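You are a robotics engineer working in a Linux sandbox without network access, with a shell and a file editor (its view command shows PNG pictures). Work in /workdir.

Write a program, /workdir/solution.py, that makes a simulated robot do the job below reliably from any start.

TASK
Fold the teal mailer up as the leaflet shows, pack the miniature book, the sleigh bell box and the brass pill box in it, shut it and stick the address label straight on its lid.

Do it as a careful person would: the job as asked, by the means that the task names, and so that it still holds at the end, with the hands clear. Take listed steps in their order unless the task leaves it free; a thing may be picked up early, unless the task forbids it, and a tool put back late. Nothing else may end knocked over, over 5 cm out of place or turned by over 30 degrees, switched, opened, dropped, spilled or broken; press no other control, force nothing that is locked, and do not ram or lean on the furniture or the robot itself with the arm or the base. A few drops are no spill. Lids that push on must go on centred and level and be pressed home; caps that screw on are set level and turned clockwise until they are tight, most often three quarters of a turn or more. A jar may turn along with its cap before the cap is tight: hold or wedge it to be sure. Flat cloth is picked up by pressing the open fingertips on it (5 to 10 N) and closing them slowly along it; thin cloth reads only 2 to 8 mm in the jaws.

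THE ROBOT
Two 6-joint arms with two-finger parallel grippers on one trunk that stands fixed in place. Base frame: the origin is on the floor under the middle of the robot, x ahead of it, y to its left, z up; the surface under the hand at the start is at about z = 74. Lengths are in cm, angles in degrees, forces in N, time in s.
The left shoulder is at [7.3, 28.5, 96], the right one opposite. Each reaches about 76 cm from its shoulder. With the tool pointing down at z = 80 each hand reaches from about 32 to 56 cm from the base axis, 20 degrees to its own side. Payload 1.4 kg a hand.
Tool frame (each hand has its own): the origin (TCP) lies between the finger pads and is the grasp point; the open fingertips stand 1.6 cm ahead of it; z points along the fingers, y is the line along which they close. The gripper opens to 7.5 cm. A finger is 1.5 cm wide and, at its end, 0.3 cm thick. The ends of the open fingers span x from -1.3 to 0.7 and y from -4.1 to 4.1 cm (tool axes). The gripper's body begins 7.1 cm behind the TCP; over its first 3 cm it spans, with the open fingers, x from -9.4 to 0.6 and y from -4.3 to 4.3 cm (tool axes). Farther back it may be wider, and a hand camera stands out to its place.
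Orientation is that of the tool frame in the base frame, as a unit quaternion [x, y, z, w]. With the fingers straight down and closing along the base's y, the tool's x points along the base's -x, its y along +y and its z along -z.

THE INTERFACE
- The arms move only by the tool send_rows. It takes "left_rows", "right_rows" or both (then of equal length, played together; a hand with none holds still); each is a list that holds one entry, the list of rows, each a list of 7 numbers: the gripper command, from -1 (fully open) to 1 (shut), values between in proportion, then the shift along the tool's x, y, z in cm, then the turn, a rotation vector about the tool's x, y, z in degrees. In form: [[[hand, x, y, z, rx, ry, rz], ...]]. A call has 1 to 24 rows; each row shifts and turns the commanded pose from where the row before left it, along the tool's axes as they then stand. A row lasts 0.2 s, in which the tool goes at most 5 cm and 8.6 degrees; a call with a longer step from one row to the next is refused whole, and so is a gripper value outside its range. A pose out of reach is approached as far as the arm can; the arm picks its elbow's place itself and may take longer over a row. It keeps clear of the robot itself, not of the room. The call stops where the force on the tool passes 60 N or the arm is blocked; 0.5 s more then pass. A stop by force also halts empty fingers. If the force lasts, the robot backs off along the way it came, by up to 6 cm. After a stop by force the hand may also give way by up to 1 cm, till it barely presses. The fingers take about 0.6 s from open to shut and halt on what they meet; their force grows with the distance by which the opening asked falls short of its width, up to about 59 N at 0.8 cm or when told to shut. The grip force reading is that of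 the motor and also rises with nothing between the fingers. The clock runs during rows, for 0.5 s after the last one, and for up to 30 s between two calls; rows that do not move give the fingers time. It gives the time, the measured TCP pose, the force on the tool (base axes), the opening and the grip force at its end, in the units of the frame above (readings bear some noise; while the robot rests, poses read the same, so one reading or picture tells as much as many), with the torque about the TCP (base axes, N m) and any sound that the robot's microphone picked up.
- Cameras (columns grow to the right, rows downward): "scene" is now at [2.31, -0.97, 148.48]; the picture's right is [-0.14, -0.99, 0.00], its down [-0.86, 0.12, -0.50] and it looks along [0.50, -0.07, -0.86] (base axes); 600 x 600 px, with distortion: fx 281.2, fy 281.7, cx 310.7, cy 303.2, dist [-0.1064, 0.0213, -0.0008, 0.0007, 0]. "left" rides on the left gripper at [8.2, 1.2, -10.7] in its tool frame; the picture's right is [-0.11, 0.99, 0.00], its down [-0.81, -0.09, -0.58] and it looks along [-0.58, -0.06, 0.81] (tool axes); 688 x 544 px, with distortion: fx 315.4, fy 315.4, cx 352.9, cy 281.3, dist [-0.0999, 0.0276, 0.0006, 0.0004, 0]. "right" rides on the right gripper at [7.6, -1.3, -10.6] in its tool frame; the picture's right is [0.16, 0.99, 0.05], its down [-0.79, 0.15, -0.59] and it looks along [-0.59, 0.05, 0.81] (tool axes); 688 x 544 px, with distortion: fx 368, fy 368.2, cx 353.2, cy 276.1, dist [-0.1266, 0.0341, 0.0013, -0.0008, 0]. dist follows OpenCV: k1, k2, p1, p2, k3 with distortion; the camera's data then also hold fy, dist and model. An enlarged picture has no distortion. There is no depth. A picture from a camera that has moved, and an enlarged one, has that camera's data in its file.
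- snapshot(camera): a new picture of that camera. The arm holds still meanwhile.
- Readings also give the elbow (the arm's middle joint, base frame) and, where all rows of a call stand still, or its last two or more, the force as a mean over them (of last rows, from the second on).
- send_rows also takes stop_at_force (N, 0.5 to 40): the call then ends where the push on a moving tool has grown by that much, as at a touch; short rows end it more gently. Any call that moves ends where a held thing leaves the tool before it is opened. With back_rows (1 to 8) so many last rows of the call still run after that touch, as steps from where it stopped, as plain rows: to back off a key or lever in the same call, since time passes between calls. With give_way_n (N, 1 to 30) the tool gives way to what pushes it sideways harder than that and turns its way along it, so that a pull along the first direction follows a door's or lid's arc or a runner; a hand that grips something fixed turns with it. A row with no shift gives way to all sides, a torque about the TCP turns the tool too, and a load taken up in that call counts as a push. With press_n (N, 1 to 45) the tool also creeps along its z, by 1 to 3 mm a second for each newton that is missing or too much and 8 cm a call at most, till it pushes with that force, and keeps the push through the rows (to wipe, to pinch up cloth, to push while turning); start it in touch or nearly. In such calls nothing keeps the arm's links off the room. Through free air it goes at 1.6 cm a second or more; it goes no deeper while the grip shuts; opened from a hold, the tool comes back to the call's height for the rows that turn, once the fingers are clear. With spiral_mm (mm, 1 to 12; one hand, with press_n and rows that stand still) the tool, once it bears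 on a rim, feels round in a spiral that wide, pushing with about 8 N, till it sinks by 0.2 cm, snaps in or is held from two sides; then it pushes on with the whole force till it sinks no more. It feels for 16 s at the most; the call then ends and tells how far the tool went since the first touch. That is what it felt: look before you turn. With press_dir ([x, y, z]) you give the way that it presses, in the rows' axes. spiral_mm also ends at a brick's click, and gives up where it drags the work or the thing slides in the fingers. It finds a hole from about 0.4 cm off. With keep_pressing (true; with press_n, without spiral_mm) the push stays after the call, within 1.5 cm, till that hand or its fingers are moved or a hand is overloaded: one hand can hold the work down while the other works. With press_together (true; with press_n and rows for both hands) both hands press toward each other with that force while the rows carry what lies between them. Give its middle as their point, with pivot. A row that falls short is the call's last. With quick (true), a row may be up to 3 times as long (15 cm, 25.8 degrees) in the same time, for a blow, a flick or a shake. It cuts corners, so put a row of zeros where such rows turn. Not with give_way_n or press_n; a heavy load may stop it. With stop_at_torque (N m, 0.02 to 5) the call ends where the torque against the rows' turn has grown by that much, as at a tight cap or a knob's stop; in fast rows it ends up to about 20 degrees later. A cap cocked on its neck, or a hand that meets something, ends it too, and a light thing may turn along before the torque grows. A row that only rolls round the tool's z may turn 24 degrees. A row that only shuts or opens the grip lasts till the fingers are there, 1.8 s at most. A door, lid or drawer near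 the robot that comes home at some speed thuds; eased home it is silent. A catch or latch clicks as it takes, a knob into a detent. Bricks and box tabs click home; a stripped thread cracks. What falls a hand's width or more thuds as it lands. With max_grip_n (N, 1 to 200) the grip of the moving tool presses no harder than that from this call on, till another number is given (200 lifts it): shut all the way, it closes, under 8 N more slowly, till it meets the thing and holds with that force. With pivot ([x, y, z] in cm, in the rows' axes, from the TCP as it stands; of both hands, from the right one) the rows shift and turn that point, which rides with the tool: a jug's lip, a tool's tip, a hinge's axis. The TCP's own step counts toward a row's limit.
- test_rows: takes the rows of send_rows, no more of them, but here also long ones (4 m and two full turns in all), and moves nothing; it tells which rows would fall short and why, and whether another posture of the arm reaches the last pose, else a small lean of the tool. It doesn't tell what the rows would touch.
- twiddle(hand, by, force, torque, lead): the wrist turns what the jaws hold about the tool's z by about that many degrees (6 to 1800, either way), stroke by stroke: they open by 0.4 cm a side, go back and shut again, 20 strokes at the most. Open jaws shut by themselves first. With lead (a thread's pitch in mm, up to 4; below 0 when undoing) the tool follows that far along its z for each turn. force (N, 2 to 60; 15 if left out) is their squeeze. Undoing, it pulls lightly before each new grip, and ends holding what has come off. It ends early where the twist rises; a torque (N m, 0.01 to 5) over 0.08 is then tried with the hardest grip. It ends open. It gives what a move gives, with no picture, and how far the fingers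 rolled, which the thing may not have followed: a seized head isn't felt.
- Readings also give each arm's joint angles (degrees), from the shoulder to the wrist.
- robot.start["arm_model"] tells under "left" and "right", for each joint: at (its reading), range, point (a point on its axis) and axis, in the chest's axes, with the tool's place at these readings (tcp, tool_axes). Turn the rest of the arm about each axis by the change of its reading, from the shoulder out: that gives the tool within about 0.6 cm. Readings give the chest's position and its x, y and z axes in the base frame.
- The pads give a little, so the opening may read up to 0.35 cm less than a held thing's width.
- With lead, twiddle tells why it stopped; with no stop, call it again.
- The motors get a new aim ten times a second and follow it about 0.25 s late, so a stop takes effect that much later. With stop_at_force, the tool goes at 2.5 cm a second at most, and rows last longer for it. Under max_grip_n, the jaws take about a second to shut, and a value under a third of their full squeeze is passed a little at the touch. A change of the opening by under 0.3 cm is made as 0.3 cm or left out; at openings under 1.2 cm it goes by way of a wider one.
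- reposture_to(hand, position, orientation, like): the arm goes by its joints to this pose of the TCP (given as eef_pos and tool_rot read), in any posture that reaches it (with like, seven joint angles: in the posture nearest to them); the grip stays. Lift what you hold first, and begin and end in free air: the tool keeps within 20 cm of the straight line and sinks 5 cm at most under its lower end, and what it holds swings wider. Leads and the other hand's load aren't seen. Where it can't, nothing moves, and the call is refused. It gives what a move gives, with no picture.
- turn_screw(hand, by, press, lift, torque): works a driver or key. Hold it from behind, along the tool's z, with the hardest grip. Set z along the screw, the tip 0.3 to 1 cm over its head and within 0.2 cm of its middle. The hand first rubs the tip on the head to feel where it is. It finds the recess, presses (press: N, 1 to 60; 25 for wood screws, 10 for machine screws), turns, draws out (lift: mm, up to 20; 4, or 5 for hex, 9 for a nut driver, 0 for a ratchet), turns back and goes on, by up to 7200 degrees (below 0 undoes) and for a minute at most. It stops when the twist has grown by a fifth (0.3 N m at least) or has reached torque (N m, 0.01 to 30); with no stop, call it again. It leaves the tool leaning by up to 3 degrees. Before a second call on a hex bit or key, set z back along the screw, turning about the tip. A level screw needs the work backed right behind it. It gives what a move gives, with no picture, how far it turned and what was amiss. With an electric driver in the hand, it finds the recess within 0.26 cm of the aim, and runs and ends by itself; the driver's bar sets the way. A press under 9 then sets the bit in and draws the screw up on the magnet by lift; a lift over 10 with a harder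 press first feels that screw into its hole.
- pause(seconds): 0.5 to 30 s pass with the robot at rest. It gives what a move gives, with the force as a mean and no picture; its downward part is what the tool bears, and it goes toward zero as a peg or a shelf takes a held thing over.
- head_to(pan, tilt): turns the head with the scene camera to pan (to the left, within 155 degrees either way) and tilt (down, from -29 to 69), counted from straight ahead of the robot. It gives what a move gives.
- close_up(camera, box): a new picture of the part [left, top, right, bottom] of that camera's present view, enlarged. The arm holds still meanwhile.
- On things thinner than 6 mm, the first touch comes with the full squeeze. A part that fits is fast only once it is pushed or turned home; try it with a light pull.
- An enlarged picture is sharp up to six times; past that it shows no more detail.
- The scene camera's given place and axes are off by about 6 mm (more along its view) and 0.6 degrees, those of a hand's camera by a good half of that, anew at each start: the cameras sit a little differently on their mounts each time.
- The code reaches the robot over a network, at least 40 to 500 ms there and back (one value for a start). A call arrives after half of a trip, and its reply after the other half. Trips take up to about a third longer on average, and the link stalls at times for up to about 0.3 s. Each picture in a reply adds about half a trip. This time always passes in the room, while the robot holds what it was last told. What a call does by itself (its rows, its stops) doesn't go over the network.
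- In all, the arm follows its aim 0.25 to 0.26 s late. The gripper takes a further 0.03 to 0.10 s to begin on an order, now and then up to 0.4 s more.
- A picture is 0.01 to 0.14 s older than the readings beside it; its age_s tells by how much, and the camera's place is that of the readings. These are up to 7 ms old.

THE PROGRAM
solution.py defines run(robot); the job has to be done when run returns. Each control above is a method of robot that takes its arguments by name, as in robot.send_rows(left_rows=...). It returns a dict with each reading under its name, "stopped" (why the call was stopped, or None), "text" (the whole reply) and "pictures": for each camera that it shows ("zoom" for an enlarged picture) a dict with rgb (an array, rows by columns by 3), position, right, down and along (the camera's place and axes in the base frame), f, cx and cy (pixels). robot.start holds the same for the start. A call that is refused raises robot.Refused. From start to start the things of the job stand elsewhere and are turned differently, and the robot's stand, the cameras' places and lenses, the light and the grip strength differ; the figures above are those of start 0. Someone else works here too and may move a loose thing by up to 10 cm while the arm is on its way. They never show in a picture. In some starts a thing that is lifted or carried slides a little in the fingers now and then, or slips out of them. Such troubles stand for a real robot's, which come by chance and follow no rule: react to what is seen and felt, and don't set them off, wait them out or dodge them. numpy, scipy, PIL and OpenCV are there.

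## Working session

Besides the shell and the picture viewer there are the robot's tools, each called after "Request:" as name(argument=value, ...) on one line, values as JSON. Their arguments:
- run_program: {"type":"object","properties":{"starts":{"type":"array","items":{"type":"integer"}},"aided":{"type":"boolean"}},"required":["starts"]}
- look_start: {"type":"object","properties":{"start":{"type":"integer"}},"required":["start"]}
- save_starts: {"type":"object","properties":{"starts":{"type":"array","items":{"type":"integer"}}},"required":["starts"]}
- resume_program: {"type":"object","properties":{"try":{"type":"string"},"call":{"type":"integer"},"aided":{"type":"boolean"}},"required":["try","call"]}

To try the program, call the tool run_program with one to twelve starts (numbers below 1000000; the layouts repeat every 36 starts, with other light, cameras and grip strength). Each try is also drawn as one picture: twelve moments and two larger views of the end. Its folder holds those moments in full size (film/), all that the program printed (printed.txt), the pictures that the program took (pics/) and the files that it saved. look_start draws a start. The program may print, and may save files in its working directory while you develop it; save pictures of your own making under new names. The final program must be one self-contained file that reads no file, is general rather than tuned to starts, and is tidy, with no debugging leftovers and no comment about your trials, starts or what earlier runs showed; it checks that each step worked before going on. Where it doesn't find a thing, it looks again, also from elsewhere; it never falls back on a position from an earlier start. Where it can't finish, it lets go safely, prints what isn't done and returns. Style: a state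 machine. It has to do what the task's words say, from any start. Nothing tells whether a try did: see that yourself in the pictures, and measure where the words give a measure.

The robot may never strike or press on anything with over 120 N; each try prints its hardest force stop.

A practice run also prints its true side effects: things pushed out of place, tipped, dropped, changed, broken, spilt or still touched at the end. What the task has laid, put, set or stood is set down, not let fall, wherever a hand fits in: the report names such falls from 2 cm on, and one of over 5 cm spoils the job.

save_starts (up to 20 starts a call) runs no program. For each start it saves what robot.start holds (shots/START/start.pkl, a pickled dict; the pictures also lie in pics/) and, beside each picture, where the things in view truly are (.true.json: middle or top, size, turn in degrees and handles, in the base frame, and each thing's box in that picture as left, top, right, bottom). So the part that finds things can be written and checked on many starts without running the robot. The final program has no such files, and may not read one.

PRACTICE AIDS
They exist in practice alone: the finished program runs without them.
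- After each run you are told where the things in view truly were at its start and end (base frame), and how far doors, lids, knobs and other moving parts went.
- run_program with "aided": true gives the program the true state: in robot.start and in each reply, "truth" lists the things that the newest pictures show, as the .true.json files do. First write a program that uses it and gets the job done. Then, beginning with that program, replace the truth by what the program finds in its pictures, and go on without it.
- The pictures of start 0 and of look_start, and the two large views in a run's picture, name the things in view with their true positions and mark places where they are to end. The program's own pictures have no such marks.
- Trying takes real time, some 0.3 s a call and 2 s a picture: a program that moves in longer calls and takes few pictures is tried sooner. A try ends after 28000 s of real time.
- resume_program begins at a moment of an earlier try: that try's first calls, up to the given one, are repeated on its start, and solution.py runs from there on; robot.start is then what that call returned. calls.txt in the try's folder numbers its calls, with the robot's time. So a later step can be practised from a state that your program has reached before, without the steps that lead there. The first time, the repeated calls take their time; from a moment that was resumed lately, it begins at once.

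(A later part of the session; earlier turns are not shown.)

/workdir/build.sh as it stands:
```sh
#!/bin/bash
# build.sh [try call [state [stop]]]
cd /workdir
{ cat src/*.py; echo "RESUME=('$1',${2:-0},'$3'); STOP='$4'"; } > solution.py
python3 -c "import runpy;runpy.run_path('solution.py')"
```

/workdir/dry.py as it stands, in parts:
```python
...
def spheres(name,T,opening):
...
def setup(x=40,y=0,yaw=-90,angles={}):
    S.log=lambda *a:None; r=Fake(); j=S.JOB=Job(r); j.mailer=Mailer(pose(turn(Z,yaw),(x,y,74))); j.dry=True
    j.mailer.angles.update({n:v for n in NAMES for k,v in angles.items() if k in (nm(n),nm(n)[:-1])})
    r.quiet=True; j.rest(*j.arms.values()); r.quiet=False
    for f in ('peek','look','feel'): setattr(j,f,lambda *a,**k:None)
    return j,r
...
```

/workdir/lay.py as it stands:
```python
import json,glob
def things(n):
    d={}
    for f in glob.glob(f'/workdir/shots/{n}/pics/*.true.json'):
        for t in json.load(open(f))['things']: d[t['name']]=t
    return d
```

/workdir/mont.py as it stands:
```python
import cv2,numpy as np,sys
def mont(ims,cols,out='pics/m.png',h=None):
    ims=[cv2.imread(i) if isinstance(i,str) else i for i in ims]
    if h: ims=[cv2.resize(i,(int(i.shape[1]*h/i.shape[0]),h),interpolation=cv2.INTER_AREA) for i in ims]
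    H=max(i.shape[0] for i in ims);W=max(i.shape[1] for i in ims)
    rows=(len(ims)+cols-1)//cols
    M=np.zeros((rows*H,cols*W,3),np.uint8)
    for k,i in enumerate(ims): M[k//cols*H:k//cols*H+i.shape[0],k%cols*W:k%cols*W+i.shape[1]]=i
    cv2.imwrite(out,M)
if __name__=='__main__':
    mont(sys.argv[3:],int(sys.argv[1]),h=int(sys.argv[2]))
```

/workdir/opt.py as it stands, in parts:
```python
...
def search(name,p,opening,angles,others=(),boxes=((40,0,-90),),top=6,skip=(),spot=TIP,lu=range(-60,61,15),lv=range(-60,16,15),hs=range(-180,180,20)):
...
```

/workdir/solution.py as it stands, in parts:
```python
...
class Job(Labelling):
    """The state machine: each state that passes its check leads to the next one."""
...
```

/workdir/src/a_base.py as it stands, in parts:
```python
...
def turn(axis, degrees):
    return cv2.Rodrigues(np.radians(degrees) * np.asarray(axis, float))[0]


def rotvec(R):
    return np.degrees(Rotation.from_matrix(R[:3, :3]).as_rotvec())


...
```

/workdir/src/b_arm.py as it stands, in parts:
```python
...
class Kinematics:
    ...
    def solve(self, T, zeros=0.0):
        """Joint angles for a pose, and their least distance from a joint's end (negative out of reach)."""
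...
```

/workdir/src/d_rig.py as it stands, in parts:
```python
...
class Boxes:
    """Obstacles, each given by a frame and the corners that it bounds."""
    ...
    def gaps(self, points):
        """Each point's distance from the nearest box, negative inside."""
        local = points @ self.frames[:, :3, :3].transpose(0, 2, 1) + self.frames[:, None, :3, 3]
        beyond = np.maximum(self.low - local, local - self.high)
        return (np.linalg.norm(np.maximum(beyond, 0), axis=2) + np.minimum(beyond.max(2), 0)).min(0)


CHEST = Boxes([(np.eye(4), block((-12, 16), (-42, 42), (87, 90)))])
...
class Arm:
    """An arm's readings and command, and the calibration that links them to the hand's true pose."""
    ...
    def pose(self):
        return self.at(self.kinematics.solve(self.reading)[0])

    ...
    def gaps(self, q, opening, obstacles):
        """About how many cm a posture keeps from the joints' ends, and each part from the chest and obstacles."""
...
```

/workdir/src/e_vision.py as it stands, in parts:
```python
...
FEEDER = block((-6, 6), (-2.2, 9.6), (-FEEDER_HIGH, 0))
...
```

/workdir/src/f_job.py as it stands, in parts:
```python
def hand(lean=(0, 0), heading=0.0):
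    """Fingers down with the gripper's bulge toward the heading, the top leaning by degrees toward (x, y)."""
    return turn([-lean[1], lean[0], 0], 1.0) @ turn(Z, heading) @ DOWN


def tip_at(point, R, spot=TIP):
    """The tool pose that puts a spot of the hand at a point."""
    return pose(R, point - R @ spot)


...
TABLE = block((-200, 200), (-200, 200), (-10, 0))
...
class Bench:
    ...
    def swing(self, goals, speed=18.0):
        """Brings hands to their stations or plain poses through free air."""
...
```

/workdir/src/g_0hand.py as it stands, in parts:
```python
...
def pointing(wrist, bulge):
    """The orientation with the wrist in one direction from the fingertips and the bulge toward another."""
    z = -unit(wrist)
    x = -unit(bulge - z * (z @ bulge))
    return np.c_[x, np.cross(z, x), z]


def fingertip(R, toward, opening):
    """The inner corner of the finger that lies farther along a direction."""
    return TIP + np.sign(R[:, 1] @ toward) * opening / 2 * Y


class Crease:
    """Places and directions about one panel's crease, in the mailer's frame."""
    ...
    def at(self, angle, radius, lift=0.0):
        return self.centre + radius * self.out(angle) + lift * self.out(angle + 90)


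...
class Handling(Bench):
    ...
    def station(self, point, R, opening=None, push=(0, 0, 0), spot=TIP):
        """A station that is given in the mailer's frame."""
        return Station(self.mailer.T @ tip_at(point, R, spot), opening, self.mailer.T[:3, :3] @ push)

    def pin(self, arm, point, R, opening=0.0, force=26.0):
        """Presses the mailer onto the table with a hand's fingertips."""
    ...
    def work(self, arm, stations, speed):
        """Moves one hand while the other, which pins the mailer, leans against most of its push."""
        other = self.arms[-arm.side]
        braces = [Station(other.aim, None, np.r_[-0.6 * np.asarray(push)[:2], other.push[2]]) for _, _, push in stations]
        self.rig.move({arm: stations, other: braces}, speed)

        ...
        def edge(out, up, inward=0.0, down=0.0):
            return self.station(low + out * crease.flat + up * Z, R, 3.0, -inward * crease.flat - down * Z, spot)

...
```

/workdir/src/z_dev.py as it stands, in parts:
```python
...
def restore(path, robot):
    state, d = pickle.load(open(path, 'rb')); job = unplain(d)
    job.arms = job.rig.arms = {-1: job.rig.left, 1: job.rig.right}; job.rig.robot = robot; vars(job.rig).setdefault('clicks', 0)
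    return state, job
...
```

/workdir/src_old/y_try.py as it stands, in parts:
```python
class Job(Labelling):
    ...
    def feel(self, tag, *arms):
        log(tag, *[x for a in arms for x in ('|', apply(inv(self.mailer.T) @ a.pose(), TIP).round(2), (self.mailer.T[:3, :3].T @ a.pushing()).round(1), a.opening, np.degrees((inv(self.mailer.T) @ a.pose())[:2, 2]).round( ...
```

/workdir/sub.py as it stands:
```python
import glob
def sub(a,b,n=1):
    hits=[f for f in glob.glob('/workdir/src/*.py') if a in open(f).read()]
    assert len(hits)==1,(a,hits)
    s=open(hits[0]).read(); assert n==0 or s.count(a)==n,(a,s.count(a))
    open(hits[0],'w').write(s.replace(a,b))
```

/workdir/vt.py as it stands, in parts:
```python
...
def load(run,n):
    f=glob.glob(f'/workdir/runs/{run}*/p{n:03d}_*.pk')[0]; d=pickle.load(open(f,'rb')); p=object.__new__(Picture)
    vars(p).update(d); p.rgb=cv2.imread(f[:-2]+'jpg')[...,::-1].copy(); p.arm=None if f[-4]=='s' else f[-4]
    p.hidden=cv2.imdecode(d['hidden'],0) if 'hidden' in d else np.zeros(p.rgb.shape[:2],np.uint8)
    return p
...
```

```bash
cd /workdir && ./build.sh x 0 '' '' && cat > pr.py <<'EOF'
from dry import *
import re
s,out=pickle.load(open('runs/079_start2/probe.pkl','rb'))
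arm=Arm(s,'left'); D=[]
for y,side,bend,skew,z,Ts,t in out:
    m=re.search(r'short: row ([\d, ]+)',t); bad={int(v)-2 for v in m[1].split(',')} if m else set()
    sp=[arm.kinematics.solve(T)[1] for T in Ts]
    first=next((k for k in range(3,23) if k in bad and k-1 not in bad and k-2 not in bad),None)
    if first is None or sp[first]<1 : continue
    def g(T):
        a,tg=spheres('left',T,4.); d=np.linalg.norm(a[:,:3]-np.clip(a[:,:3],[-12,-42,87],[16,42,89.5]),axis=1)-a[:,3]; k=d.argmin(); return f'{d[k]:.1f} {tg[k]} {a[k,:3].round()}'
    D.append((Ts[first-1],Ts[first]))
    if __name__=='__main__': print(y,side,bend,skew,z,'x',38-first,g(Ts[first]),'| prog',arm.gaps(arm.kinematics.solve(Ts[first])[0],4,CHEST)[1:].min().round(1))
EOF
python3 pr.py
```

```text
22 1 50 0 80 x 26 -1.3 motor [17. 17. 91.] | prog -0.0
22 1 50 0 84 x 25 -0.9 body [16. 21. 90.] | prog -1.9
22 1 50 0 90 x 20 0.9 fing [17. 22. 90.] | prog 0.2
22 1 70 0 80 x 24 0.5 body [18. 21. 88.] | prog -0.6
22 1 70 0 84 x 22 -0.3 carr [17. 21. 90.] | prog -0.2
22 1 90 0 80 x 21 0.7 body [18. 21. 90.] | prog -0.5
22 1 90 0 84 x 20 0.3 fing [17. 22. 90.] | prog 0.0
22 1 70 40 80 x 24 1.3 j5 [20.  7. 90.] | prog 0.2
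22 1 70 40 84 x 23 0.5 body [18. 15. 90.] | prog -0.6
22 1 70 -40 80 x 24 -0.0 body [17. 23. 90.] | prog -1.3
22 1 70 -40 84 x 22 -0.3 carr [17. 25. 90.] | prog -1.6
22 1 70 -40 90 x 19 0.7 fing [17. 23. 90.] | prog 0.3
22 -1 70 0 80 x 24 0.5 body [18. 23. 88.] | prog -0.6
22 -1 70 0 84 x 22 -0.3 carr [17. 23. 90.] | prog -0.2
22 -1 70 0 90 x 21 2.5 fing [18. 22. 91.] | prog 2.0
22 -1 90 0 80 x 21 0.7 body [18. 23. 90.] | prog -0.5
22 -1 90 0 84 x 20 0.3 fing [17. 26. 90.] | prog 0.0
22 -1 90 0 90 x 18 0.5 fing [16. 22. 90.] | prog -0.0
22 -1 70 -40 80 x 24 1.3 motor [20. 37. 90.] | prog 0.2
22 -1 70 -40 84 x 23 0.5 body [18. 29. 90.] | prog -0.6
22 -1 70 -40 90 x 19 -1.1 carr [16. 33. 89.] | prog -1.2
31 1 50 0 90 x 22 2.0 fing [18. 31. 91.] | prog 0.7
31 1 70 0 80 x 24 0.5 body [18. 30. 88.] | prog -0.6
31 1 70 0 84 x 22 -0.3 carr [17. 30. 90.] | prog -0.2
31 1 70 0 90 x 21 2.5 fing [18. 31. 91.] | prog 2.0
31 1 90 0 80 x 21 0.7 body [18. 30. 90.] | prog -0.5
31 1 90 0 84 x 20 0.3 fing [17. 31. 90.] | prog 0.0
31 1 90 0 90 x 18 0.5 fing [16. 31. 90.] | prog -0.0
31 1 70 40 80 x 24 1.3 j5 [20. 16. 90.] | prog 0.2
31 1 70 40 84 x 23 0.5 body [18. 24. 90.] | prog -0.6
31 1 70 40 90 x 18 -1.1 carr [15. 20. 89.] | prog -1.2
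31 -1 50 0 90 x 21 1.5 fing [17. 31. 91.] | prog 0.3
31 -1 70 0 80 x 24 0.5 body [18. 32. 88.] | prog -0.6
31 -1 70 0 84 x 22 -0.3 carr [17. 32. 90.] | prog -0.2
31 -1 70 0 90 x 21 2.5 fing [18. 31. 91.] | prog 2.0
31 -1 90 0 80 x 21 0.7 body [18. 32. 90.] | prog -0.5
31 -1 90 0 84 x 20 0.3 fing [17. 35. 90.] | prog 0.0
31 -1 90 0 90 x 18 0.5 fing [16. 31. 90.] | prog -0.0
31 -1 70 -40 80 x 24 1.8 body [19. 38. 86.] | prog 1.1
31 -1 70 -40 84 x 23 0.5 body [18. 38. 90.] | prog -0.6
31 -1 70 -40 90 x 18 -0.9 fing [15. 40. 89.] | prog -0.6
38 1 70 0 80 x 24 0.5 body [18. 37. 88.] | prog -0.6
38 1 70 0 84 x 22 -0.3 carr [17. 37. 90.] | prog -0.2
38 1 70 0 90 x 21 2.5 fing [18. 38. 91.] | prog 2.0
38 1 90 0 80 x 21 0.7 body [18. 37. 90.] | prog -0.5
38 1 90 0 84 x 20 0.3 fing [17. 38. 90.] | prog -0.0
38 1 90 0 90 x 18 0.5 fing [16. 38. 90.] | prog 0.0
38 1 70 40 80 x 24 1.3 j5 [20. 23. 90.] | prog 0.2
38 1 70 40 84 x 23 0.5 body [18. 31. 90.] | prog -0.6
38 1 70 40 90 x 18 -1.1 carr [15. 27. 89.] | prog -1.2
38 -1 50 0 80 x 26 -1.4 cam [16. 29. 89.] | prog -0.7
38 -1 50 0 84 x 25 -0.9 body [16. 39. 90.] | prog -1.9
38 -1 50 0 90 x 20 0.9 fing [17. 38. 90.] | prog 0.2
38 -1 70 0 80 x 24 0.5 body [18. 39. 88.] | prog -0.6
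38 -1 70 0 84 x 22 -0.3 carr [17. 39. 90.] | prog -0.2
38 -1 90 0 80 x 21 0.7 body [18. 39. 90.] | prog -0.5
38 -1 90 0 84 x 20 0.3 fing [17. 42. 90.] | prog 0.0
38 -1 70 40 80 x 24 -0.0 body [17. 37. 90.] | prog -1.3
38 -1 70 40 84 x 22 -0.3 carr [17. 35. 90.] | prog -1.6
38 -1 70 40 90 x 19 0.7 fing [17. 37. 90.] | prog 0.3
38 -1 70 -40 80 x 24 3.0 body [19. 45. 86.] | prog 1.9
38 -1 70 -40 84 x 22 0.8 carr [17. 43. 88.] | prog 1.0
44 1 70 40 80 x 24 1.3 j5 [20. 29. 90.] | prog 0.2
44 1 70 40 84 x 23 0.5 body [18. 37. 90.] | prog -0.6
44 1 70 40 90 x 17 -1.1 carr [14. 33. 89.] | prog -1.2
44 -1 50 0 80 x 25 -1.9 cam [15. 35. 89.] | prog -1.7
44 -1 50 0 84 x 20 1.5 fing [14. 44. 87.] | prog 0.6
44 -1 50 0 90 x 19 1.5 fing [16. 44. 90.] | prog 1.8
44 -1 70 0 80 x 24 1.5 cam [18. 35. 92.] | prog 1.0
44 -1 70 0 84 x 19 1.5 fing [15. 44. 88.] | prog 1.6
44 -1 90 0 80 x 19 1.5 carr [16. 45. 88.] | prog 0.9
44 -1 90 0 84 x 19 1.5 fing [16. 44. 89.] | prog 1.7
44 -1 70 40 80 x 24 0.1 body [17. 43. 90.] | prog -0.8
44 -1 70 40 84 x 22 -0.3 carr [17. 41. 90.] | prog -1.6
50 1 70 40 84 x 23 0.8 body [18. 43. 90.] | prog -0.3
50 -1 70 40 80 x 20 -0.5 stalk [16. 41. 89.] | prog 0.7
```

```bash
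cd /workdir && ls runs/073_start2 | grep -E 'p53[0-9]' ; ls runs/073_start2/film | tail -5; python3 mont.py 2 520 runs/073_start2/p536_l.jpg runs/073_start2/p533_s.jpg; python3 -c "
from lay import things
T=things(2)
for k in T:
    if 'teal' not in k: print(T[k])"
```

```text
p531_s.jpg
p531_s.pk
p533_s.jpg
p533_s.pk
p536_l.jpg
p536_l.pk
07_783s.png
08_853s.png
09_1033s.png
10_1197s.png
11_1266s.png
{'name': 'miniature book', 'centre': [26.6, -33.2, 74.5], 'size': [5.1, 7.0, 1.6], 'yaw': 117.0, 'tilt': 0, 'foot_top_z': [73.7, 75.3]}
{'name': 'sleigh bell box', 'centre': [34.2, -44.3, 74.7], 'size': [7.5, 4.8, 2.0], 'yaw': 20.0, 'tilt': 0, 'foot_top_z': [73.7, 75.7]}
{'name': 'brass pill box', 'centre': [31.0, -38.3, 74.5], 'size': [4.4, 4.4, 1.6], 'yaw': 173.0, 'tilt': 0, 'foot_top_z': [73.7, 75.3]}
{'name': 'address label', 'centre': [25.1, 30.8, 80.6], 'size': [10.0, 9.2, 0.0], 'yaw': -85.0, 'tilt': 0, 'foot_top_z': [80.5, 80.7], 'box': [20, -50, 236, 61]}
{'name': 'mailing carton left flap', 'centre': [45.9, 33.9, 82.4], 'handles': [[45.6, 33.9, 84.9]], 'moves': 'turns', 'axis': [0.23, -0.97, 0.0], 'pivot': [46.3, 34.0, 79.3], 'now': 7.0, 'shut_open': [-90.0, 60.0], 'box': [187, 225, 336, 316]}
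{'name': 'mailing carton back flap', 'centre': [52.7, 42.2, 82.9], 'handles': [[52.7, 42.3, 85.3]], 'moves': 'turns', 'axis': [-0.97, -0.23, 0.0], 'pivot': [52.8, 41.9, 79.8], 'now': 4.0, 'shut_open': [-90.0, 60.0], 'box': [341, 227, 417, 399]}
{'name': 'order tray', 'centre': [30.2, -38.5, 73.7], 'size': [13.9, 21.5, 1.2], 'yaw': -162.0, 'tilt': 0, 'foot_top_z': [73.1, 74.3]}
{'name': 'label feeder', 'centre': [28.8, 31.1, 76.8], 'size': [12.0, 11.8, 7.5], 'yaw': -85.0, 'tilt': 0, 'foot_top_z': [73.1, 80.6], 'box': [0, -52, 291, 144]}
{'name': 'mailing carton front flap', 'centre': [55.7, 29.6, 82.9], 'handles': [[55.8, 29.3, 85.3]], 'moves': 'turns', 'axis': [0.97, 0.23, 0.0], 'pivot': [55.7, 29.9, 79.8], 'now': 6.0, 'shut_open': [-90.0, 60.0], 'box': [179, 279, 296, 434]}
{'name': 'mailing carton', 'centre': [54.2, 35.9, 76.2], 'size': [16.8, 12.8, 6.2], 'yaw': 13.0, 'tilt': 0, 'foot_top_z': [73.1, 79.3], 'box': [210, 191, 401, 379]}
{'name': 'mailing carton right flap', 'centre': [62.5, 37.9, 82.4], 'handles': [[62.7, 37.9, 84.9]], 'moves': 'turns', 'axis': [-0.23, 0.97, 0.0], 'pivot': [62.2, 37.8, 79.3], 'now': 5.0, 'shut_open': [-90.0, 60.0], 'box': [297, 349, 406, 430]}
```

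View /workdir/pics/m.png

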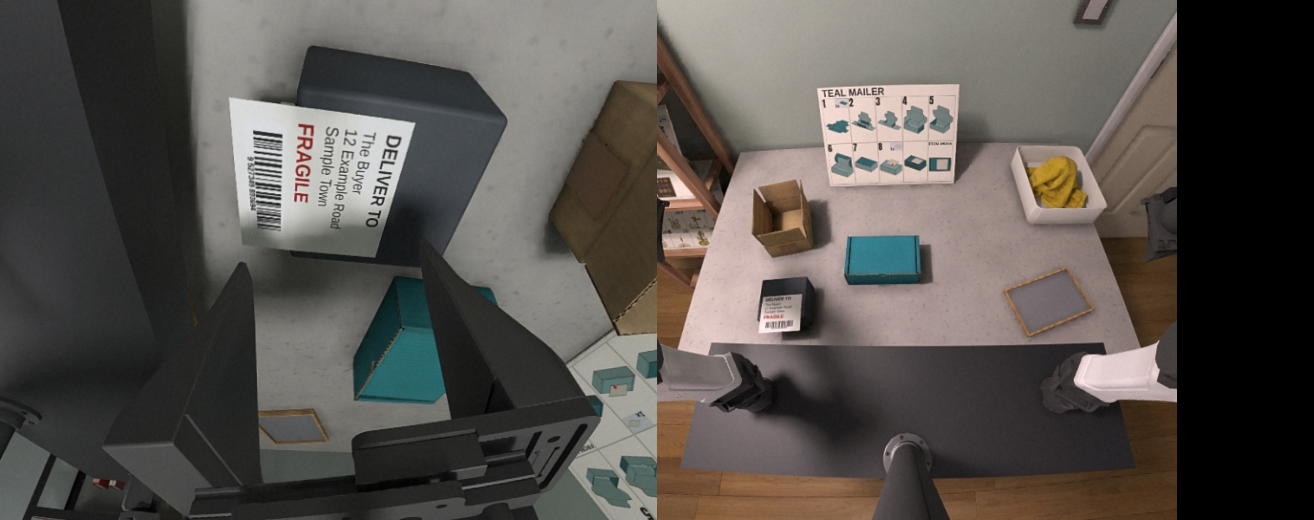

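```bash
cd /workdir && cat > lp.py <<'EOF'
from dry import *
from lay import things
j,r=setup(); arm=j.rig.left
for n in range(36):
    T=things(n); l=T.get('address label'); M=T['teal mailer']
    if not l: f=T['label feeder']; L=pose(turn(Z,f['yaw']),(*f['centre'][:2],M['centre'][2]+7.4))@pose(p=-3.7*Y)
    else: L=pose(turn(Z,l['yaw']),l['centre'])
    if L[0,3]>35: continue
    ob=Boxes([(L,FEEDER),(pose(p=(L[2,3]-7.5)*Z),TABLE)]); res=[]
    for side,bul,bend,skew in product((1,-1),(1,-1),(50,60,70,77),range(-60,61,15)):
        R=turn(X,-bend)@pointing(turn(Z,skew)@-Y,bul*X)
        def g(y,z,o):
            q,sp=arm.kinematics.solve(L@tip_at(np.array([3.3*side,y,z]),R,fingertip(R,-Z-Y,o)))
            return min(sp/3,arm.gaps(q,o,CHEST)[1:].min(),arm.gaps(q,o,ob)[1:-4].min()+2)
        res.append((round(min(g(-4.95,.5,7.5),g(-4.6,-1,7.5),g(-1.8,.4,0),g(-1.8,8,0)),1),side,bul,bend,skew))
    print(n,L[:3,3].round(),round(rotvec(L)[2]),*[max([x for x in res if x[3]==b and x[2]*x[4]<=30],key=lambda x:min(x[0],3.5)-.005*abs(x[4])+.05*x[1]*x[2]) for b in (50,60,70,77)])
EOF
python3 lp.py | sed 's/np.float64//g'
```

```text
2 [25. 31. 81.] -85 ((-2.2), -1, -1, 50, -30) ((-0.7), 1, 1, 60, 30) ((0.2), 1, 1, 70, 30) ((1.0), 1, 1, 77, 30)
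7 [26. 36. 80.] -50 ((1.7), 1, 1, 50, 30) ((3.8), 1, 1, 60, 30) ((3.7), 1, 1, 70, 15) ((4.9), 1, 1, 77, 15)
8 [34. 37. 81.] -72 ((3.9), 1, 1, 50, 0) ((7.0), 1, 1, 60, 0) ((9.8), 1, 1, 70, 0) ((9.5), 1, 1, 77, 0)
9 [30. 54. 82.] -59 ((4.2), 1, 1, 50, 0) ((7.0), 1, 1, 60, 0) ((8.2), 1, 1, 70, 0) ((9.2), 1, 1, 77, 0)
11 [28. 50. 81.] -83 ((4.0), -1, -1, 50, -15) ((3.5), -1, -1, 60, 0) ((5.5), -1, -1, 70, 0) ((6.9), -1, -1, 77, 0)
13 [26. 48. 81.] -94 ((3.5), -1, -1, 50, -30) ((3.7), -1, -1, 60, -15) ((4.7), -1, -1, 70, -15) ((5.7), -1, -1, 77, -15)
14 [34. 53. 82.] -112 ((10.1), -1, -1, 50, 0) ((10.1), -1, -1, 60, 0) ((8.7), -1, -1, 70, 0) ((7.6), -1, -1, 77, 0)
16 [30. 25. 81.] -68 ((3.5), 1, 1, 50, 30) ((3.6), 1, 1, 60, 0) ((5.5), 1, 1, 70, 0) ((6.6), 1, 1, 77, 0)
17 [30. 40. 81.] -85 ((2.0), -1, -1, 50, -15) ((4.2), -1, -1, 60, -15) ((4.4), 1, 1, 70, 0) ((5.4), 1, 1, 77, 0)
20 [35. 38. 82.] -113 ((6.0), -1, -1, 50, 0) ((7.7), -1, -1, 60, 0) ((9.6), -1, -1, 70, 0) ((9.5), -1, -1, 77, 0)
23 [26. 51. 82.] -83 ((4.6), -1, -1, 50, -15) ((5.5), -1, -1, 60, -15) ((4.1), -1, -1, 70, 0) ((5.4), -1, -1, 77, 0)
25 [25. 42. 81.] -66 ((0.6), 1, 1, 50, 30) ((2.6), 1, 1, 60, 30) ((4.0), 1, 1, 70, 30) ((3.6), 1, 1, 77, 15)
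26 [32. 37. 82.] -88 ((3.5), -1, -1, 50, -30) ((3.5), 1, 1, 60, 0) ((5.5), 1, 1, 70, 0) ((6.6), 1, 1, 77, 0)
30 [32. 45. 82.] -84 ((4.9), -1, -1, 50, 0) ((4.8), 1, 1, 60, 0) ((5.2), 1, 1, 70, 0) ((5.4), 1, 1, 77, 0)
31 [23. 50. 81.] -87 ((3.5), -1, -1, 50, -15) ((4.2), -1, -1, 60, -15) ((4.8), -1, -1, 70, -15) ((5.3), -1, -1, 77, -15)
32 [34. 35. 81.] -96 ((4.0), -1, -1, 50, 0) ((3.5), 1, 1, 60, 0) ((6.5), 1, 1, 70, 0) ((7.5), 1, 1, 77, 0)
```

```bash
cd /workdir && ./lx 073_start2 76 400 150 | grep -vE 'down \||pushed \|' | head -70; ls runs/073_start30/*.pkl | head -8
```

```text
[76] goal [40. -4.5] -90.0
[95] STATE raise the front wall 
[96] LOOK [40.3 -4.3] -91.0 front=-1 433/442 @40.1,-3.6,-91
[106] pry False @40.1,-3.6,-91 | [0.9 -3. 5.9] [0.2 0.1 -0. ] 3.01
[114] pry False @40.1,-3.6,-91 | [0.6 -2. 7.1] [0.1 0.4 -0.8] 3.01
[122] pry False @40.1,-3.6,-91 | [0.8 -3.3 5.5] [0.4 0.3 -0.4] 3.01
[124] TROUBLE ['raise_front:1250', 'pry:1147'] a panel does not come up from the table
[129] STATE raise the front wall 1
[130] LOOK [40.1 -4.2] -91.1 front=2 429/432 @39.9,-3.5,-91
[140] pry False front=3 @39.9,-3.5,-91 | [1. -2.9 6. ] [0.4 0.1 -0.3] 3.01
[148] pry True front=33 @39.9,-3.5,-91 | [3. -9. 3.6] [-0.3 12.7 -2.7] 3.1
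[153] over front=138 FEl=-6 FEr=-6 @39.9,-3.5,-91 | [2.2 -1.3 4.2] [-0.1 3.9 -6.2] 0.0
[159] LOOK [40.2 -4.3] -91.1 front=82 577/602 @40.0,-3.6,-91
[160] STATE lift the lid's wing 
[161] LOOK [40.2 -4.3] -91.1 back=-0 Wr=-0 583/603 @40.0,-3.6,-91
[171] pry True Wr=28 @40.0,-3.6,-91 | [11.6 18.3 3.2] [-7.3 -1.3 -0.6] 3.07
[177] LOOK [40.3 -4.4] -91.1 Wr=10 680/710 @40.0,-3.6,-91
[178] STATE lift the lid's wing 1
[179] LOOK [40.3 -4.3] -91.1 back=-0 Wr=10 585/604 @40.0,-3.6,-91
[189] pry True Wr=41 @40.0,-3.6,-91 | [10.9 18.2 3.7] [-7.1 -0.6 -2.1] 3.07
[195] LOOK [40.4 -4.4] -91.2 Wr=18 685/713 @40.1,-3.7,-91
[196] STATE raise the back wall 
[204] pinched front=82 Wr=28 @40.1,-3.7,-91 | [11.4 18.5 1.7] [0.3 -0.2 -0.7] 0.25
[206] 78 front=82 back=80 lid=3 Wr=16 @40.1,-3.7,-91 | [11.6 6.8 12. ] [0.8 -3.4 -0.6] 0.25
[216] 139 BEl=-3 Wr=-10 @39.2,-3.6,-94 tilt2 | [11.6 -3.9 8.5] [-1. 0.2 -3.2] 0.25
[223] LOOK [39.7 -4.3] -93.5 front=81 back=80 Wr=2 540/572 back:1/8 @39.4,-3.6,-93
[224] STATE square the mailer up 
[225] goal [39.67 -4. ] -90.0
[226] STATE fold the right ears in 
[244] LOOK [39.7 -4.3] -93.5 front=78 back=72 FEr=95 BEr=92 546/582 back:0/3 @39.4,-3.6,-94
[245] STATE fold the left ears in 
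[263] LOOK [39.7 -4.3] -93.5 front=77 back=70 FEl=96 BEl=92 545/589 back:1/8 @39.4,-3.6,-93
[264] STATE roll the right side over 
[265] LOOK [39.7 -4.3] -93.5 FEl=96 BEl=92 FEr=95 BEr=92 546/591 @39.4,-3.6,-93
[266] LOOK [39.7 -4.3] -93.5 Or=-1 Tr=2 Ir=2 547/590 @39.4,-3.6,-93
[276] pry True front=77 back=70 Tr=39 Ir=15 @39.4,-3.6,-93 | [18.7 -0.2 5.3] [-4.8 0.2 -0.9] 3.07
[284] LOOK [39.8 -4.4] -93.4 front=76 back=70 Or=37 Tr=21 536/569 back:2/9 @39.5,-3.7,-93
[288] pressed FEl=107 BEl=98 Or=39 Tr=17 Ir=3 @39.5,-3.7,-94 | [-8.7 -0.1 5.5] [-0.3 -0.1 -14.4] 4.37
[291] LOOK [39.8 -4.4] -93.5 front=87 back=86 663/871 back:14/29 @39.5,-3.7,-94
[292] TEXT ['the left forearm leant on something, up to 7 N']
[293] TEXT ['the left forearm leant on something, up to 7 N']
[294] TEXT ['the left forearm leant on something, up to 7 N']
[295] rolling FEl=113 BEl=103 Tr=82 Ir=14 @39.4,-3.6,-94 | [8.5 -0.1 5.7] [1.6 -0.6 -0.5] 7.5
[296] TEXT ['the left forearm leant on something, up to 12 N']
[297] TEXT ['the left forearm leant on something, up to 12 N']
[298] squeezed FEl=115 BEl=106 Tr=71 Ir=109 @39.5,-3.5,-95 | [9.4 -0.1 2.3] [0.9 0.4 -0.3] 0.9
[299] TEXT ['the left forearm leant on something, up to 7 N']
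[302] TEXT ['heard: click, click']
[311] LOOK [39. -5.2] -94.2 Or=91 Tr=1 Ir=64 446/499 Or:1/3 @38.6,-4.5,-94
[311] clicks 2
[312] STATE make room on the left 
[313] goal [40.5 -11.56] -90.0
[321] STATE roll the left side over 
[322] LOOK [40.2 -11.4] -89.4 Ol=-2 Tl=2 Il=1 444/521 @39.9,-10.8,-89
[332] pry True Tl=39 Il=15 @39.9,-10.8,-89 | [-18.4 -0.2 5.6] [4.8 -0.3 -2.2] 3.07
[339] rolling Tl=82 Il=12 @39.9,-10.8,-89 | [-7.9 -0.2 5.9] [-1.2 -0.5 -1.4] 7.47
[342] squeezed Tl=69 Il=111 @39.9,-10.8,-90 | [-9.3 -0.2 2.6] [-0.6 0.2 -1. ] 0.9
[346] TEXT ['heard: click, click']
[355] LOOK [40.4 -10.6] -89.4 Ol=89 Tl=12 Il=104 375/438 Ol:0/2 Tl:0/1 @40.0,-9.9,-89
[355] clicks 2
[356] STATE make room for packing 
[357] goal [40.5 -5. ] -90.0
[365] STATE pack the pill box 
[368] at pill box [33.94 -9.33]
[370] at book [28.77 -13.86]
[372] at sleigh bell box [39.17 -6.66]
[375] pill box [31.41 -39.32] -90.0 3.04 [(30.9, -38.3, 74.5, 173.0, 0)]
[378] down (180, 28, 0) 2.8 0.05 @40.4,-4.4,-90 | [34.5 -9.5 0.7] [2.4 3.2 -10.7] 6.6
[384] over @40.4,-4.4,-90 | [0.3 -2.4 8.2] [0.3 0.2 0.6] 4.37
[386] set @40.4,-4.4,-90 | [0.4 -2. 0.4] [-0.6 1.1 -2.9] 4.37
runs/073_start30/ck007.pkl
runs/073_start30/ck009.pkl
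runs/073_start30/ck042.pkl
runs/073_start30/ck076.pkl
runs/073_start30/ck105.pkl
runs/073_start30/ck141.pkl
runs/073_start30/ck177.pkl
runs/073_start30/ck209.pkl
```

```bash
cd /workdir && python3 - <<'EOF'
from sub import sub
sub('''            push = share * thrust * (min(0.4, 0.08 + 0.025 * a) * crease.out(a + 90) - crease.out(a))
            return self.station(crease.at(a, out, -0.05), R, 3.0, push, spot)

        for lean, thrust in ((0, force), (4, 1.2 * force), (-3, 0.9 * force)):
            R = leaning(lean)
            spot, radius = fingertip(R, crease.flat, 3.0), length - 0.03 * thrust
            self.swing({arm: edge(length + 1.0, 4.0)})
            self.work(arm, [edge(length + 0.7, 0.4), edge(length + 0.6, 0, 0, 1)], 3)
            self.feel('down', arm)
            self.work(arm, [edge(length, 0, 1, 1), edge(length - 0.1, 0, 3, 2),
                            *(edge(radius, 0, thrust, down) for down in np.linspace(1.5 + 0.15 * thrust, 0, 8))], 3)
''','''            push = share * (force * min(0.25, 0.017 * a) * crease.out(a + 90) - thrust * crease.out(a))
            return self.station(crease.at(a, out, -0.12), R, 3.0, push, spot)

        for lean, thrust in ((0, force), (4 - 7 * (self.attempt % 2), 1.15 * force)):
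            R = leaning(lean)
            spot, radius = fingertip(R, crease.flat, 3.0), length - 0.06 * thrust
            self.swing({arm: edge(length + 1.0, 4.0)})
            self.work(arm, [edge(length + 0.8, 0.4), edge(length + 0.6, 0.1, 0, 0.5)], 3)
            self.feel('down', arm)
            self.work(arm, [edge(length - 0.2, 0.05, 1.5, down) for down in (0.5, 0, 1.5, 0, 1.5, 0, 2)], 1.5)
            self.feel('touch', arm)
            self.work(arm, [edge(radius, 0, thrust, down) for down in np.linspace(3, 0, 6)], 3)
''')
sub("np.r_[-0.6 * np.asarray(push)[:2], other.push[2]]","np.r_[-0.5 * np.asarray(push)[:2], other.push[2]]")
sub("leans against most of its push","leans against half of its push")
sub('Crease("front", {}, 2.5)','Crease("front", {}, 5.0)')
sub('self.pin(self.rig.left, (1, 4.5), hand((-40, -3), 75))','self.pin(self.rig.left, (3.5, 4.8), hand((-40, -3), 75), force=36)')
sub('180), 10, 32)','180), 15.5, 32)')
sub('90), 7, 45)','90), 10, 50)')
sub('-2), 5, 55)','-2), 7.5, 55)')
EOF
./build.sh x 0 '' ''; python3 grid.py front,wing,side1,side2 "[(40,0,-90),(39,-8,-90),(42,10,-96),(39,5,-84)]"
```

```text
(no output)
```

```bash
cd /workdir && sed -n '1,2p;95,96p' runs/073_start2/calls.txt; sed -n '1,3p' runs/078_start2/calls.txt;  tail -2 runs/078_start2/calls.txt
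```

```text
1 1.8 s send_rows
2 2.7 s reposture_to
95 143.1 s pause
96 143.3 s close_up
1 1.8 s send_rows
2 2.7 s reposture_to
3 3.6 s reposture_to
131 194.4 s close_up
132 196.5 s send_rows
```

```bash
cd /workdir && cat > build.sh <<'EOF'
#!/bin/bash
# build.sh ["run:call[:state[:stop]] ..." [state [stop]]]
cd /workdir
{ cat src/*.py; echo "RESUME, FROM, STOP = '$1', '$2', '$3'"; } > solution.py
python3 -c "import runpy;runpy.run_path('solution.py')"
EOF
python3 - <<'EOF'
from sub import sub
sub('''        state, job = restore(f'/workdir/runs/{RESUME[0]}/ck{RESUME[1]:03d}.pkl', robot); Spy.n = RESUME[1]; state = RESUME[2] or state
    else:
        state, job = None, Job(robot)
''','''        clock = lambda r: float(open(f'/workdir/runs/{r[0]}/calls.txt').readlines()[int(r[1]) - 1].split()[1])
        r = min([(x + '::').split(':') for x in RESUME.split()], key=lambda r: abs(clock(r) - robot.start['clock']))
        state, job = restore(f'/workdir/runs/{r[0]}/ck{int(r[1]):03d}.pkl', robot); Spy.n = int(r[1]); state, stop = r[2].replace('_', ' ') or FROM or state, r[3].replace('_', ' ') or STOP
    else:
        state, stop, job = None, STOP, Job(robot)
''')
sub("full(STOP) or None","full(stop) or None")
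EOF
./build.sh "073_start2:95 073_start30:105" '' 'back wall'
```

```text
(no output)
```

Request:
resume_program(try="073_start2", call=95, aided=true)

```text
start 2: the program ran to its end; ended at 286 s after 57 calls; force stops 0; side effects: none; picture: runs/080_start2/film.png
truly, at the start (base frame, cm): teal mailer middle [29.7, -0.2, 73.2], turned -109.0 degrees; miniature book middle [26.6, -33.2, 74.5], turned 117.0 degrees; teal mailer inside top [30.1, -0.3, 73.4], turned -109.0 degrees; sleigh bell box middle [34.2, -44.3, 74.7], turned 20.0 degrees; brass pill box middle [31.0, -38.3, 74.5], turned 173.0 degrees; address label middle [25.1, 30.8, 80.6], turned -85.0 degrees; mailing carton left flap middle [45.9, 33.9, 82.4], turned to 7.0 degrees (shut -90.0, open 60.0); mailing carton back flap middle [52.7, 42.2, 82.9], turned to 4.0 degrees (shut -90.0, open 60.0); order tray middle [30.2, -38.5, 73.7], turned -162.0 degrees; label feeder middle [28.8, 31.1, 76.8], turned -85.0 degrees; mailing carton front flap middle [55.7, 29.6, 82.9], turned to 6.0 degrees (shut -90.0, open 60.0); mailing carton middle [54.2, 35.9, 76.2], turned 13.0 degrees; mailing carton right flap middle [62.5, 37.9, 82.4], turned to 5.0 degrees (shut -90.0, open 60.0); teal mailer right inner wall middle [23.3, -19.0, 73.2], turned to 0.0 degrees (shut 90.0, open 0.0); teal mailer right back ear middle [34.3, -14.5, 73.2], turned to 0.0 degrees (shut 90.0, open 0.0); teal mailer right wall top middle [24.4, -15.8, 73.2], turned to 0.0 degrees (shut 90.0, open 0.0)
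truly, at the end (base frame, cm): teal mailer middle [40.6, -3.3, 73.3], turned -88.0 degrees; miniature book middle [26.7, -33.2, 74.5], turned 117.0 degrees; teal mailer inside top [41.0, -3.3, 73.4], turned -88.0 degrees; sleigh bell box middle [34.2, -44.3, 74.7], turned 20.0 degrees; brass pill box middle [31.0, -38.3, 74.5], turned 172.0 degrees; address label middle [25.1, 30.8, 80.6], turned -85.0 degrees; order tray middle [30.2, -38.6, 73.7], turned -162.0 degrees; mailing carton left flap middle [45.9, 33.9, 82.4], turned to 7.0 degrees (shut -90.0, open 60.0); label feeder middle [28.8, 31.1, 76.8], turned -85.0 degrees; mailing carton back flap middle [52.7, 42.2, 82.9], turned to 4.0 degrees (shut -90.0, open 60.0); mailing carton front flap middle [55.7, 29.6, 82.9], turned to 6.0 degrees (shut -90.0, open 60.0); teal mailer right inner wall middle [41.4, -23.2, 73.3], turned to -0.0 degrees (shut 90.0, open 0.0); mailing carton middle [54.2, 35.9, 76.2], turned 13.0 degrees; mailing carton right flap middle [62.5, 37.9, 82.4], turned to 5.0 degrees (shut -90.0, open 60.0); teal mailer right wall top middle [41.3, -19.8, 73.3], turned to 0.0 degrees (shut 90.0, open 0.0); teal mailer right front ear middle [32.2, -15.8, 73.3], turned to 0.0 degrees (shut 90.0, open 0.0)
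truly, parts that move: mailing carton left flap turns from -90 (shut) to 60 (open) degrees: 7 at the start, 7 to 7 on the way, 7 at the end; mailing carton back flap turns from -90 (shut) to 60 (open) degrees: 4 at the start, 4 to 4 on the way, 4 at the end; mailing carton front flap turns from -90 (shut) to 60 (open) degrees: 6 at the start, 6 to 6 on the way, 6 at the end; mailing carton right flap turns from -90 (shut) to 60 (open) degrees: 5 at the start, 5 to 5 on the way, 5 at the end; teal mailer right inner wall turns from 90 (shut) to 0 (open) degrees: 0 at the start, 0 to 0 on the way, -0 at the end; teal mailer right back ear turns from 90 (shut) to 0 (open) degrees: 0 at the start, 0 to 0.1 on the way, 0.1 at the end; teal mailer right wall top turns from 90 (shut) to 0 (open) degrees: 0 at the start, 0 to 0 on the way, 0 at the end; teal mailer right front ear turns from 90 (shut) to 0 (open) degrees: 0 at the start, 0 to 0 on the way, 0 at the end
Trouble trying to raise the front wall: a move was cut short (stopped in row 11 (left hand): the arm was blocked; the commanded pose is now the measured one)
Trouble trying to raise the front wall: a move was cut short (stopped in row 9 (left hand): the arm was blocked; the commanded pose is now the measured one)
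Trouble trying to raise the front wall: a move was cut short (stopped in row 17 (left hand): the arm was blocked; the commanded pose is now the measured one)
Trouble trying to raise the front wall: a move was cut short (stopped in row 9 (left hand): the arm was blocked; the commanded pose is now the measured one)
Not done: raise the front wall
```

Request:
resume_program(try="073_start30", call=105, aided=true)

```text
start 30: the program ran to its end; ended at 372 s after 94 calls; force stops 0; side effects: none; picture: runs/081_start30/film.png
truly, at the start (base frame, cm): teal mailer middle [46.1, 16.1, 74.9], turned -76.0 degrees; miniature book middle [51.2, -30.6, 76.2], turned -57.0 degrees; teal mailer inside top [46.4, 16.2, 75.1], turned -76.0 degrees; sleigh bell box middle [42.7, -18.9, 76.4], turned -75.0 degrees; brass pill box middle [46.9, -25.6, 76.2], turned 125.0 degrees; address label middle [32.1, 45.2, 82.3], turned -84.0 degrees; label feeder middle [35.8, 45.5, 78.5], turned -84.0 degrees; teal mailer right front ear middle [40.4, 2.1, 74.9], turned to -0.0 degrees (shut 90.0, open 0.0); order tray middle [46.4, -25.3, 75.4], turned 30.0 degrees; teal mailer left inner wall middle [41.2, 35.4, 74.9], turned to 0.0 degrees (shut 90.0, open 0.0); teal mailer right inner wall middle [50.9, -3.3, 74.9], turned to 0.0 degrees (shut 90.0, open 0.0); teal mailer left wall top middle [42.0, 32.0, 74.9], turned to 0.0 degrees (shut 90.0, open 0.0); teal mailer right wall top middle [50.1, 0.1, 74.9], turned to 0.0 degrees (shut 90.0, open 0.0); teal mailer left front ear middle [34.5, 25.6, 74.9], turned to -0.0 degrees (shut 90.0, open 0.0); teal mailer right outer wall middle [49.2, 3.5, 74.9], turned to -0.0 degrees (shut 90.0, open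 0.0); teal mailer left outer wall middle [42.9, 28.7, 74.9], turned to -0.0 degrees (shut 90.0, open 0.0)
truly, at the end (base frame, cm): teal mailer middle [32.7, 8.5, 74.9], turned -81.0 degrees; miniature book middle [51.1, -32.1, 76.2], turned -54.0 degrees; teal mailer inside top [33.0, 8.6, 75.1], turned -81.0 degrees; sleigh bell box middle [42.1, -20.8, 76.4], turned -73.0 degrees; brass pill box middle [46.6, -27.3, 76.2], turned 127.0 degrees; address label middle [32.1, 45.2, 82.3], turned -84.0 degrees; label feeder middle [35.8, 45.5, 78.5], turned -84.0 degrees; teal mailer left inner wall middle [29.6, 28.2, 75.0], turned to 0.1 degrees (shut 90.0, open 0.0); teal mailer left wall top middle [30.1, 24.8, 75.0], turned to 0.2 degrees (shut 90.0, open 0.0); mailing carton front flap middle [59.1, 50.0, 84.5], turned to 6.0 degrees (shut -90.0, open 60.0); order tray middle [46.1, -27.2, 75.4], turned 32.0 degrees; teal mailer left outer wall middle [30.6, 21.4, 74.9], turned to 0.1 degrees (shut 90.0, open 0.0); teal mailer left back ear middle [39.6, 21.9, 74.9], turned to 0.2 degrees (shut 90.0, open 0.0); teal mailer left front ear middle [22.0, 19.1, 75.0], turned to 0.4 degrees (shut 90.0, open 0.0); mailing carton right flap middle [63.6, 40.3, 84.1], turned to 5.0 degrees (shut -90.0, open 60.0); teal mailer left lid wing middle [48.7, 22.2, 74.9], turned to 0.0 degrees (shut 90.0, open 0.0)
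truly, parts that move: teal mailer right front ear turns from 90 (shut) to 0 (open) degrees: -0 at the start, -0 to 1 on the way, 1 at the end; teal mailer left inner wall turns from 90 (shut) to 0 (open) degrees: 0 at the start, 0 to 0.1 on the way, 0.1 at the end; teal mailer right inner wall turns from 90 (shut) to 0 (open) degrees: 0 at the start, 0 to 0 on the way, -0 at the end; teal mailer left wall top turns from 90 (shut) to 0 (open) degrees: 0 at the start, 0 to 0.2 on the way, 0.2 at the end; teal mailer right wall top turns from 90 (shut) to 0 (open) degrees: 0 at the start, 0 to 0 on the way, -0 at the end; teal mailer left front ear turns from 90 (shut) to 0 (open) degrees: -0 at the start, -0 to 0.4 on the way, 0.4 at the end; teal mailer right outer wall turns from 90 (shut) to 0 (open) degrees: -0 at the start, -0 to 0.2 on the way, 0.1 at the end; teal mailer left outer wall turns from 90 (shut) to 0 (open) degrees: -0 at the start, -0 to 0.4 on the way, 0.1 at the end
Trouble trying to raise the front wall: a panel does not come up from the table
Trouble trying to raise the front wall: a move was cut short (stopped in row 12 (left hand): the arm was blocked; the commanded pose is now the measured one)
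Trouble trying to raise the front wall: a move was cut short (stopped in row 11 (left hand): the arm was blocked; the commanded pose is now the measured one)
Trouble trying to raise the front wall: a move was cut short (stopped in row 12 (left hand): the arm was blocked; the commanded pose is now the measured one)
Not done: raise the front wall
```

```bash
cd /workdir; ./lx 080_start2 | head -30; ./lx 081_start30 | head -40
```

```text
[95] STATE raise the front wall 
[96] LOOK [40.3 -4.3] -91.0 front=-1 435/442 @40.1,-3.6,-91
[102] down | [5. -11.5 0.1] [-0.2 0. -0.5] 3.01
[103] touch | [5. -10.3 0.2] [-0.1 1.7 -2.4] 3.01
[104] TEXT ['stops so far: 1', 'stopped in row 11 (left hand): the arm was blocked; the commanded pose is now the measured one']
[104] TROUBLE ['raise_front:1253', 'pry:1139', 'work:1118', 'move:443', 'follow:466'] a move was cut short (stopped in row 11 (left hand): the arm was
[105] TEXT ['stops so far: 1']
[106] TEXT ['stops so far: 1']
[107] TEXT ['stops so far: 1']
[108] TEXT ['stops so far: 1']
[109] TEXT ['stops so far: 1']
[110] TEXT ['stops so far: 1']
[111] TEXT ['stops so far: 1']
[111] STATE raise the front wall 1
[112] LOOK [41.3 -4.5] -88.0 front=-1 433/440 @41.1,-3.8,-88
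[113] TEXT ['stops so far: 1']
[115] TEXT ['stops so far: 1']
[116] TEXT ['stops so far: 1']
[117] TEXT ['stops so far: 1']
[118] TEXT ['stops so far: 1']
[118] down | [5.1 -11.6 0.1] [-0.3 0.5 -1. ] 3.01
[119] TEXT ['stops so far: 2', 'stopped in row 9 (left hand): the arm was blocked; the commanded pose is now the measured one']
[119] TROUBLE ['raise_front:1253', 'pry:1137', 'work:1118', 'move:443', 'follow:466'] a move was cut short (stopped in row 9 (left hand): the arm was 
[120] TEXT ['stops so far: 2']
[121] TEXT ['stops so far: 2']
[122] TEXT ['stops so far: 2']
[123] TEXT ['stops so far: 2']
[124] TEXT ['stops so far: 2']
[125] TEXT ['stops so far: 2']
[126] TEXT ['stops so far: 2']
[105] STATE raise the front wall 
[106] LOOK [41.9 10. ] -89.8 front=-1 427/431 @42.1,10.3,-89
[112] down | [5.1 -11.6 0. ] [0.2 0.2 -0.3] 2.99
[113] touch | [5.3 -11.1 -0.1] [-0.4 3. -2.4] 3.02
[114] pushed | [6.4 -9.3 0.2] [-2. 16.1 -2.1] 3.13
[116] pry False @42.4,9.9,-86 | [5.4 -0.1 5.8] [-0.4 1. -1.8] 2.99
[120] down | [5.2 -11.5 0. ] [0.1 -0.3 0.5] 2.99
[121] touch | [5.3 -11.1 -0.1] [-0.2 2.8 -1.9] 3.02
[122] pushed | [6.6 -9.3 0.2] [-2. 18.7 -2. ] 3.16
[124] pry False @38.4,9.4,-82 | [5.5 0.6 6.6] [0.1 0.5 -1.4] 2.99
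[128] TROUBLE ['raise_front:1253', 'pry:1148'] a panel does not come up from the table
[134] STATE raise the front wall 1
[135] LOOK [37.7 9.3] -82.5 front=-1 433/437 @37.8,9.5,-82
[141] down | [5. -11.5 -0. ] [0.4 -0.2 0.4] 2.99
[142] touch | [5.3 -11. -0.2] [0. 2.2 -1.2] 3.02
[143] pushed | [6.2 -9.8 0.1] [-1.7 16.3 -1.9] 3.13
[145] pry False @38.0,9.3,-80 | [4.5 -0.3 6.1] [-0.3 0.7 -1.4] 2.99
[149] down | [5.1 -11.2 -0. ] [0.2 0. 0.1] 2.99
[150] touch | [5.3 -11. -0.1] [-0.4 2.7 -2.6] 3.02
[151] TEXT ['stops so far: 1', 'stopped in row 12 (left hand): the arm was blocked; the commanded pose is now the measured one']
[151] TROUBLE ['raise_front:1253', 'pry:1139', 'work:1118', 'move:443', 'follow:466'] a move was cut short (stopped in row 12 (left hand): the arm was
[152] TEXT ['stops so far: 1']
[153] TEXT ['stops so far: 1']
[154] TEXT ['stops so far: 1']
[155] TEXT ['stops so far: 1']
[156] TEXT ['stops so far: 1']
[157] TEXT ['stops so far: 1']
[158] TEXT ['stops so far: 1']
[158] STATE raise the front wall 2
[159] LOOK [36.7 8.8] -78.2 front=-1 431/435 @36.8,9.1,-78
[160] TEXT ['stops so far: 1']
[162] TEXT ['stops so far: 1']
[163] TEXT ['stops so far: 1']
[164] TEXT ['stops so far: 1']
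[165] TEXT ['stops so far: 1']
[165] down | [4.9 -11.6 0. ] [-0.1 -0.1 0. ] 2.99
[166] TEXT ['stops so far: 1']
[166] touch | [5. -10. 0.1] [-0.1 0.6 -1.2] 2.99
[167] TEXT ['stops so far: 2', 'stopped in row 11 (left hand): the arm was blocked; the commanded pose is now the measured one']
[167] TROUBLE ['raise_front:1253', 'pry:1139', 'work:1118', 'move:443', 'follow:466'] a move was cut short (stopped in row 11 (left hand): the arm was
```

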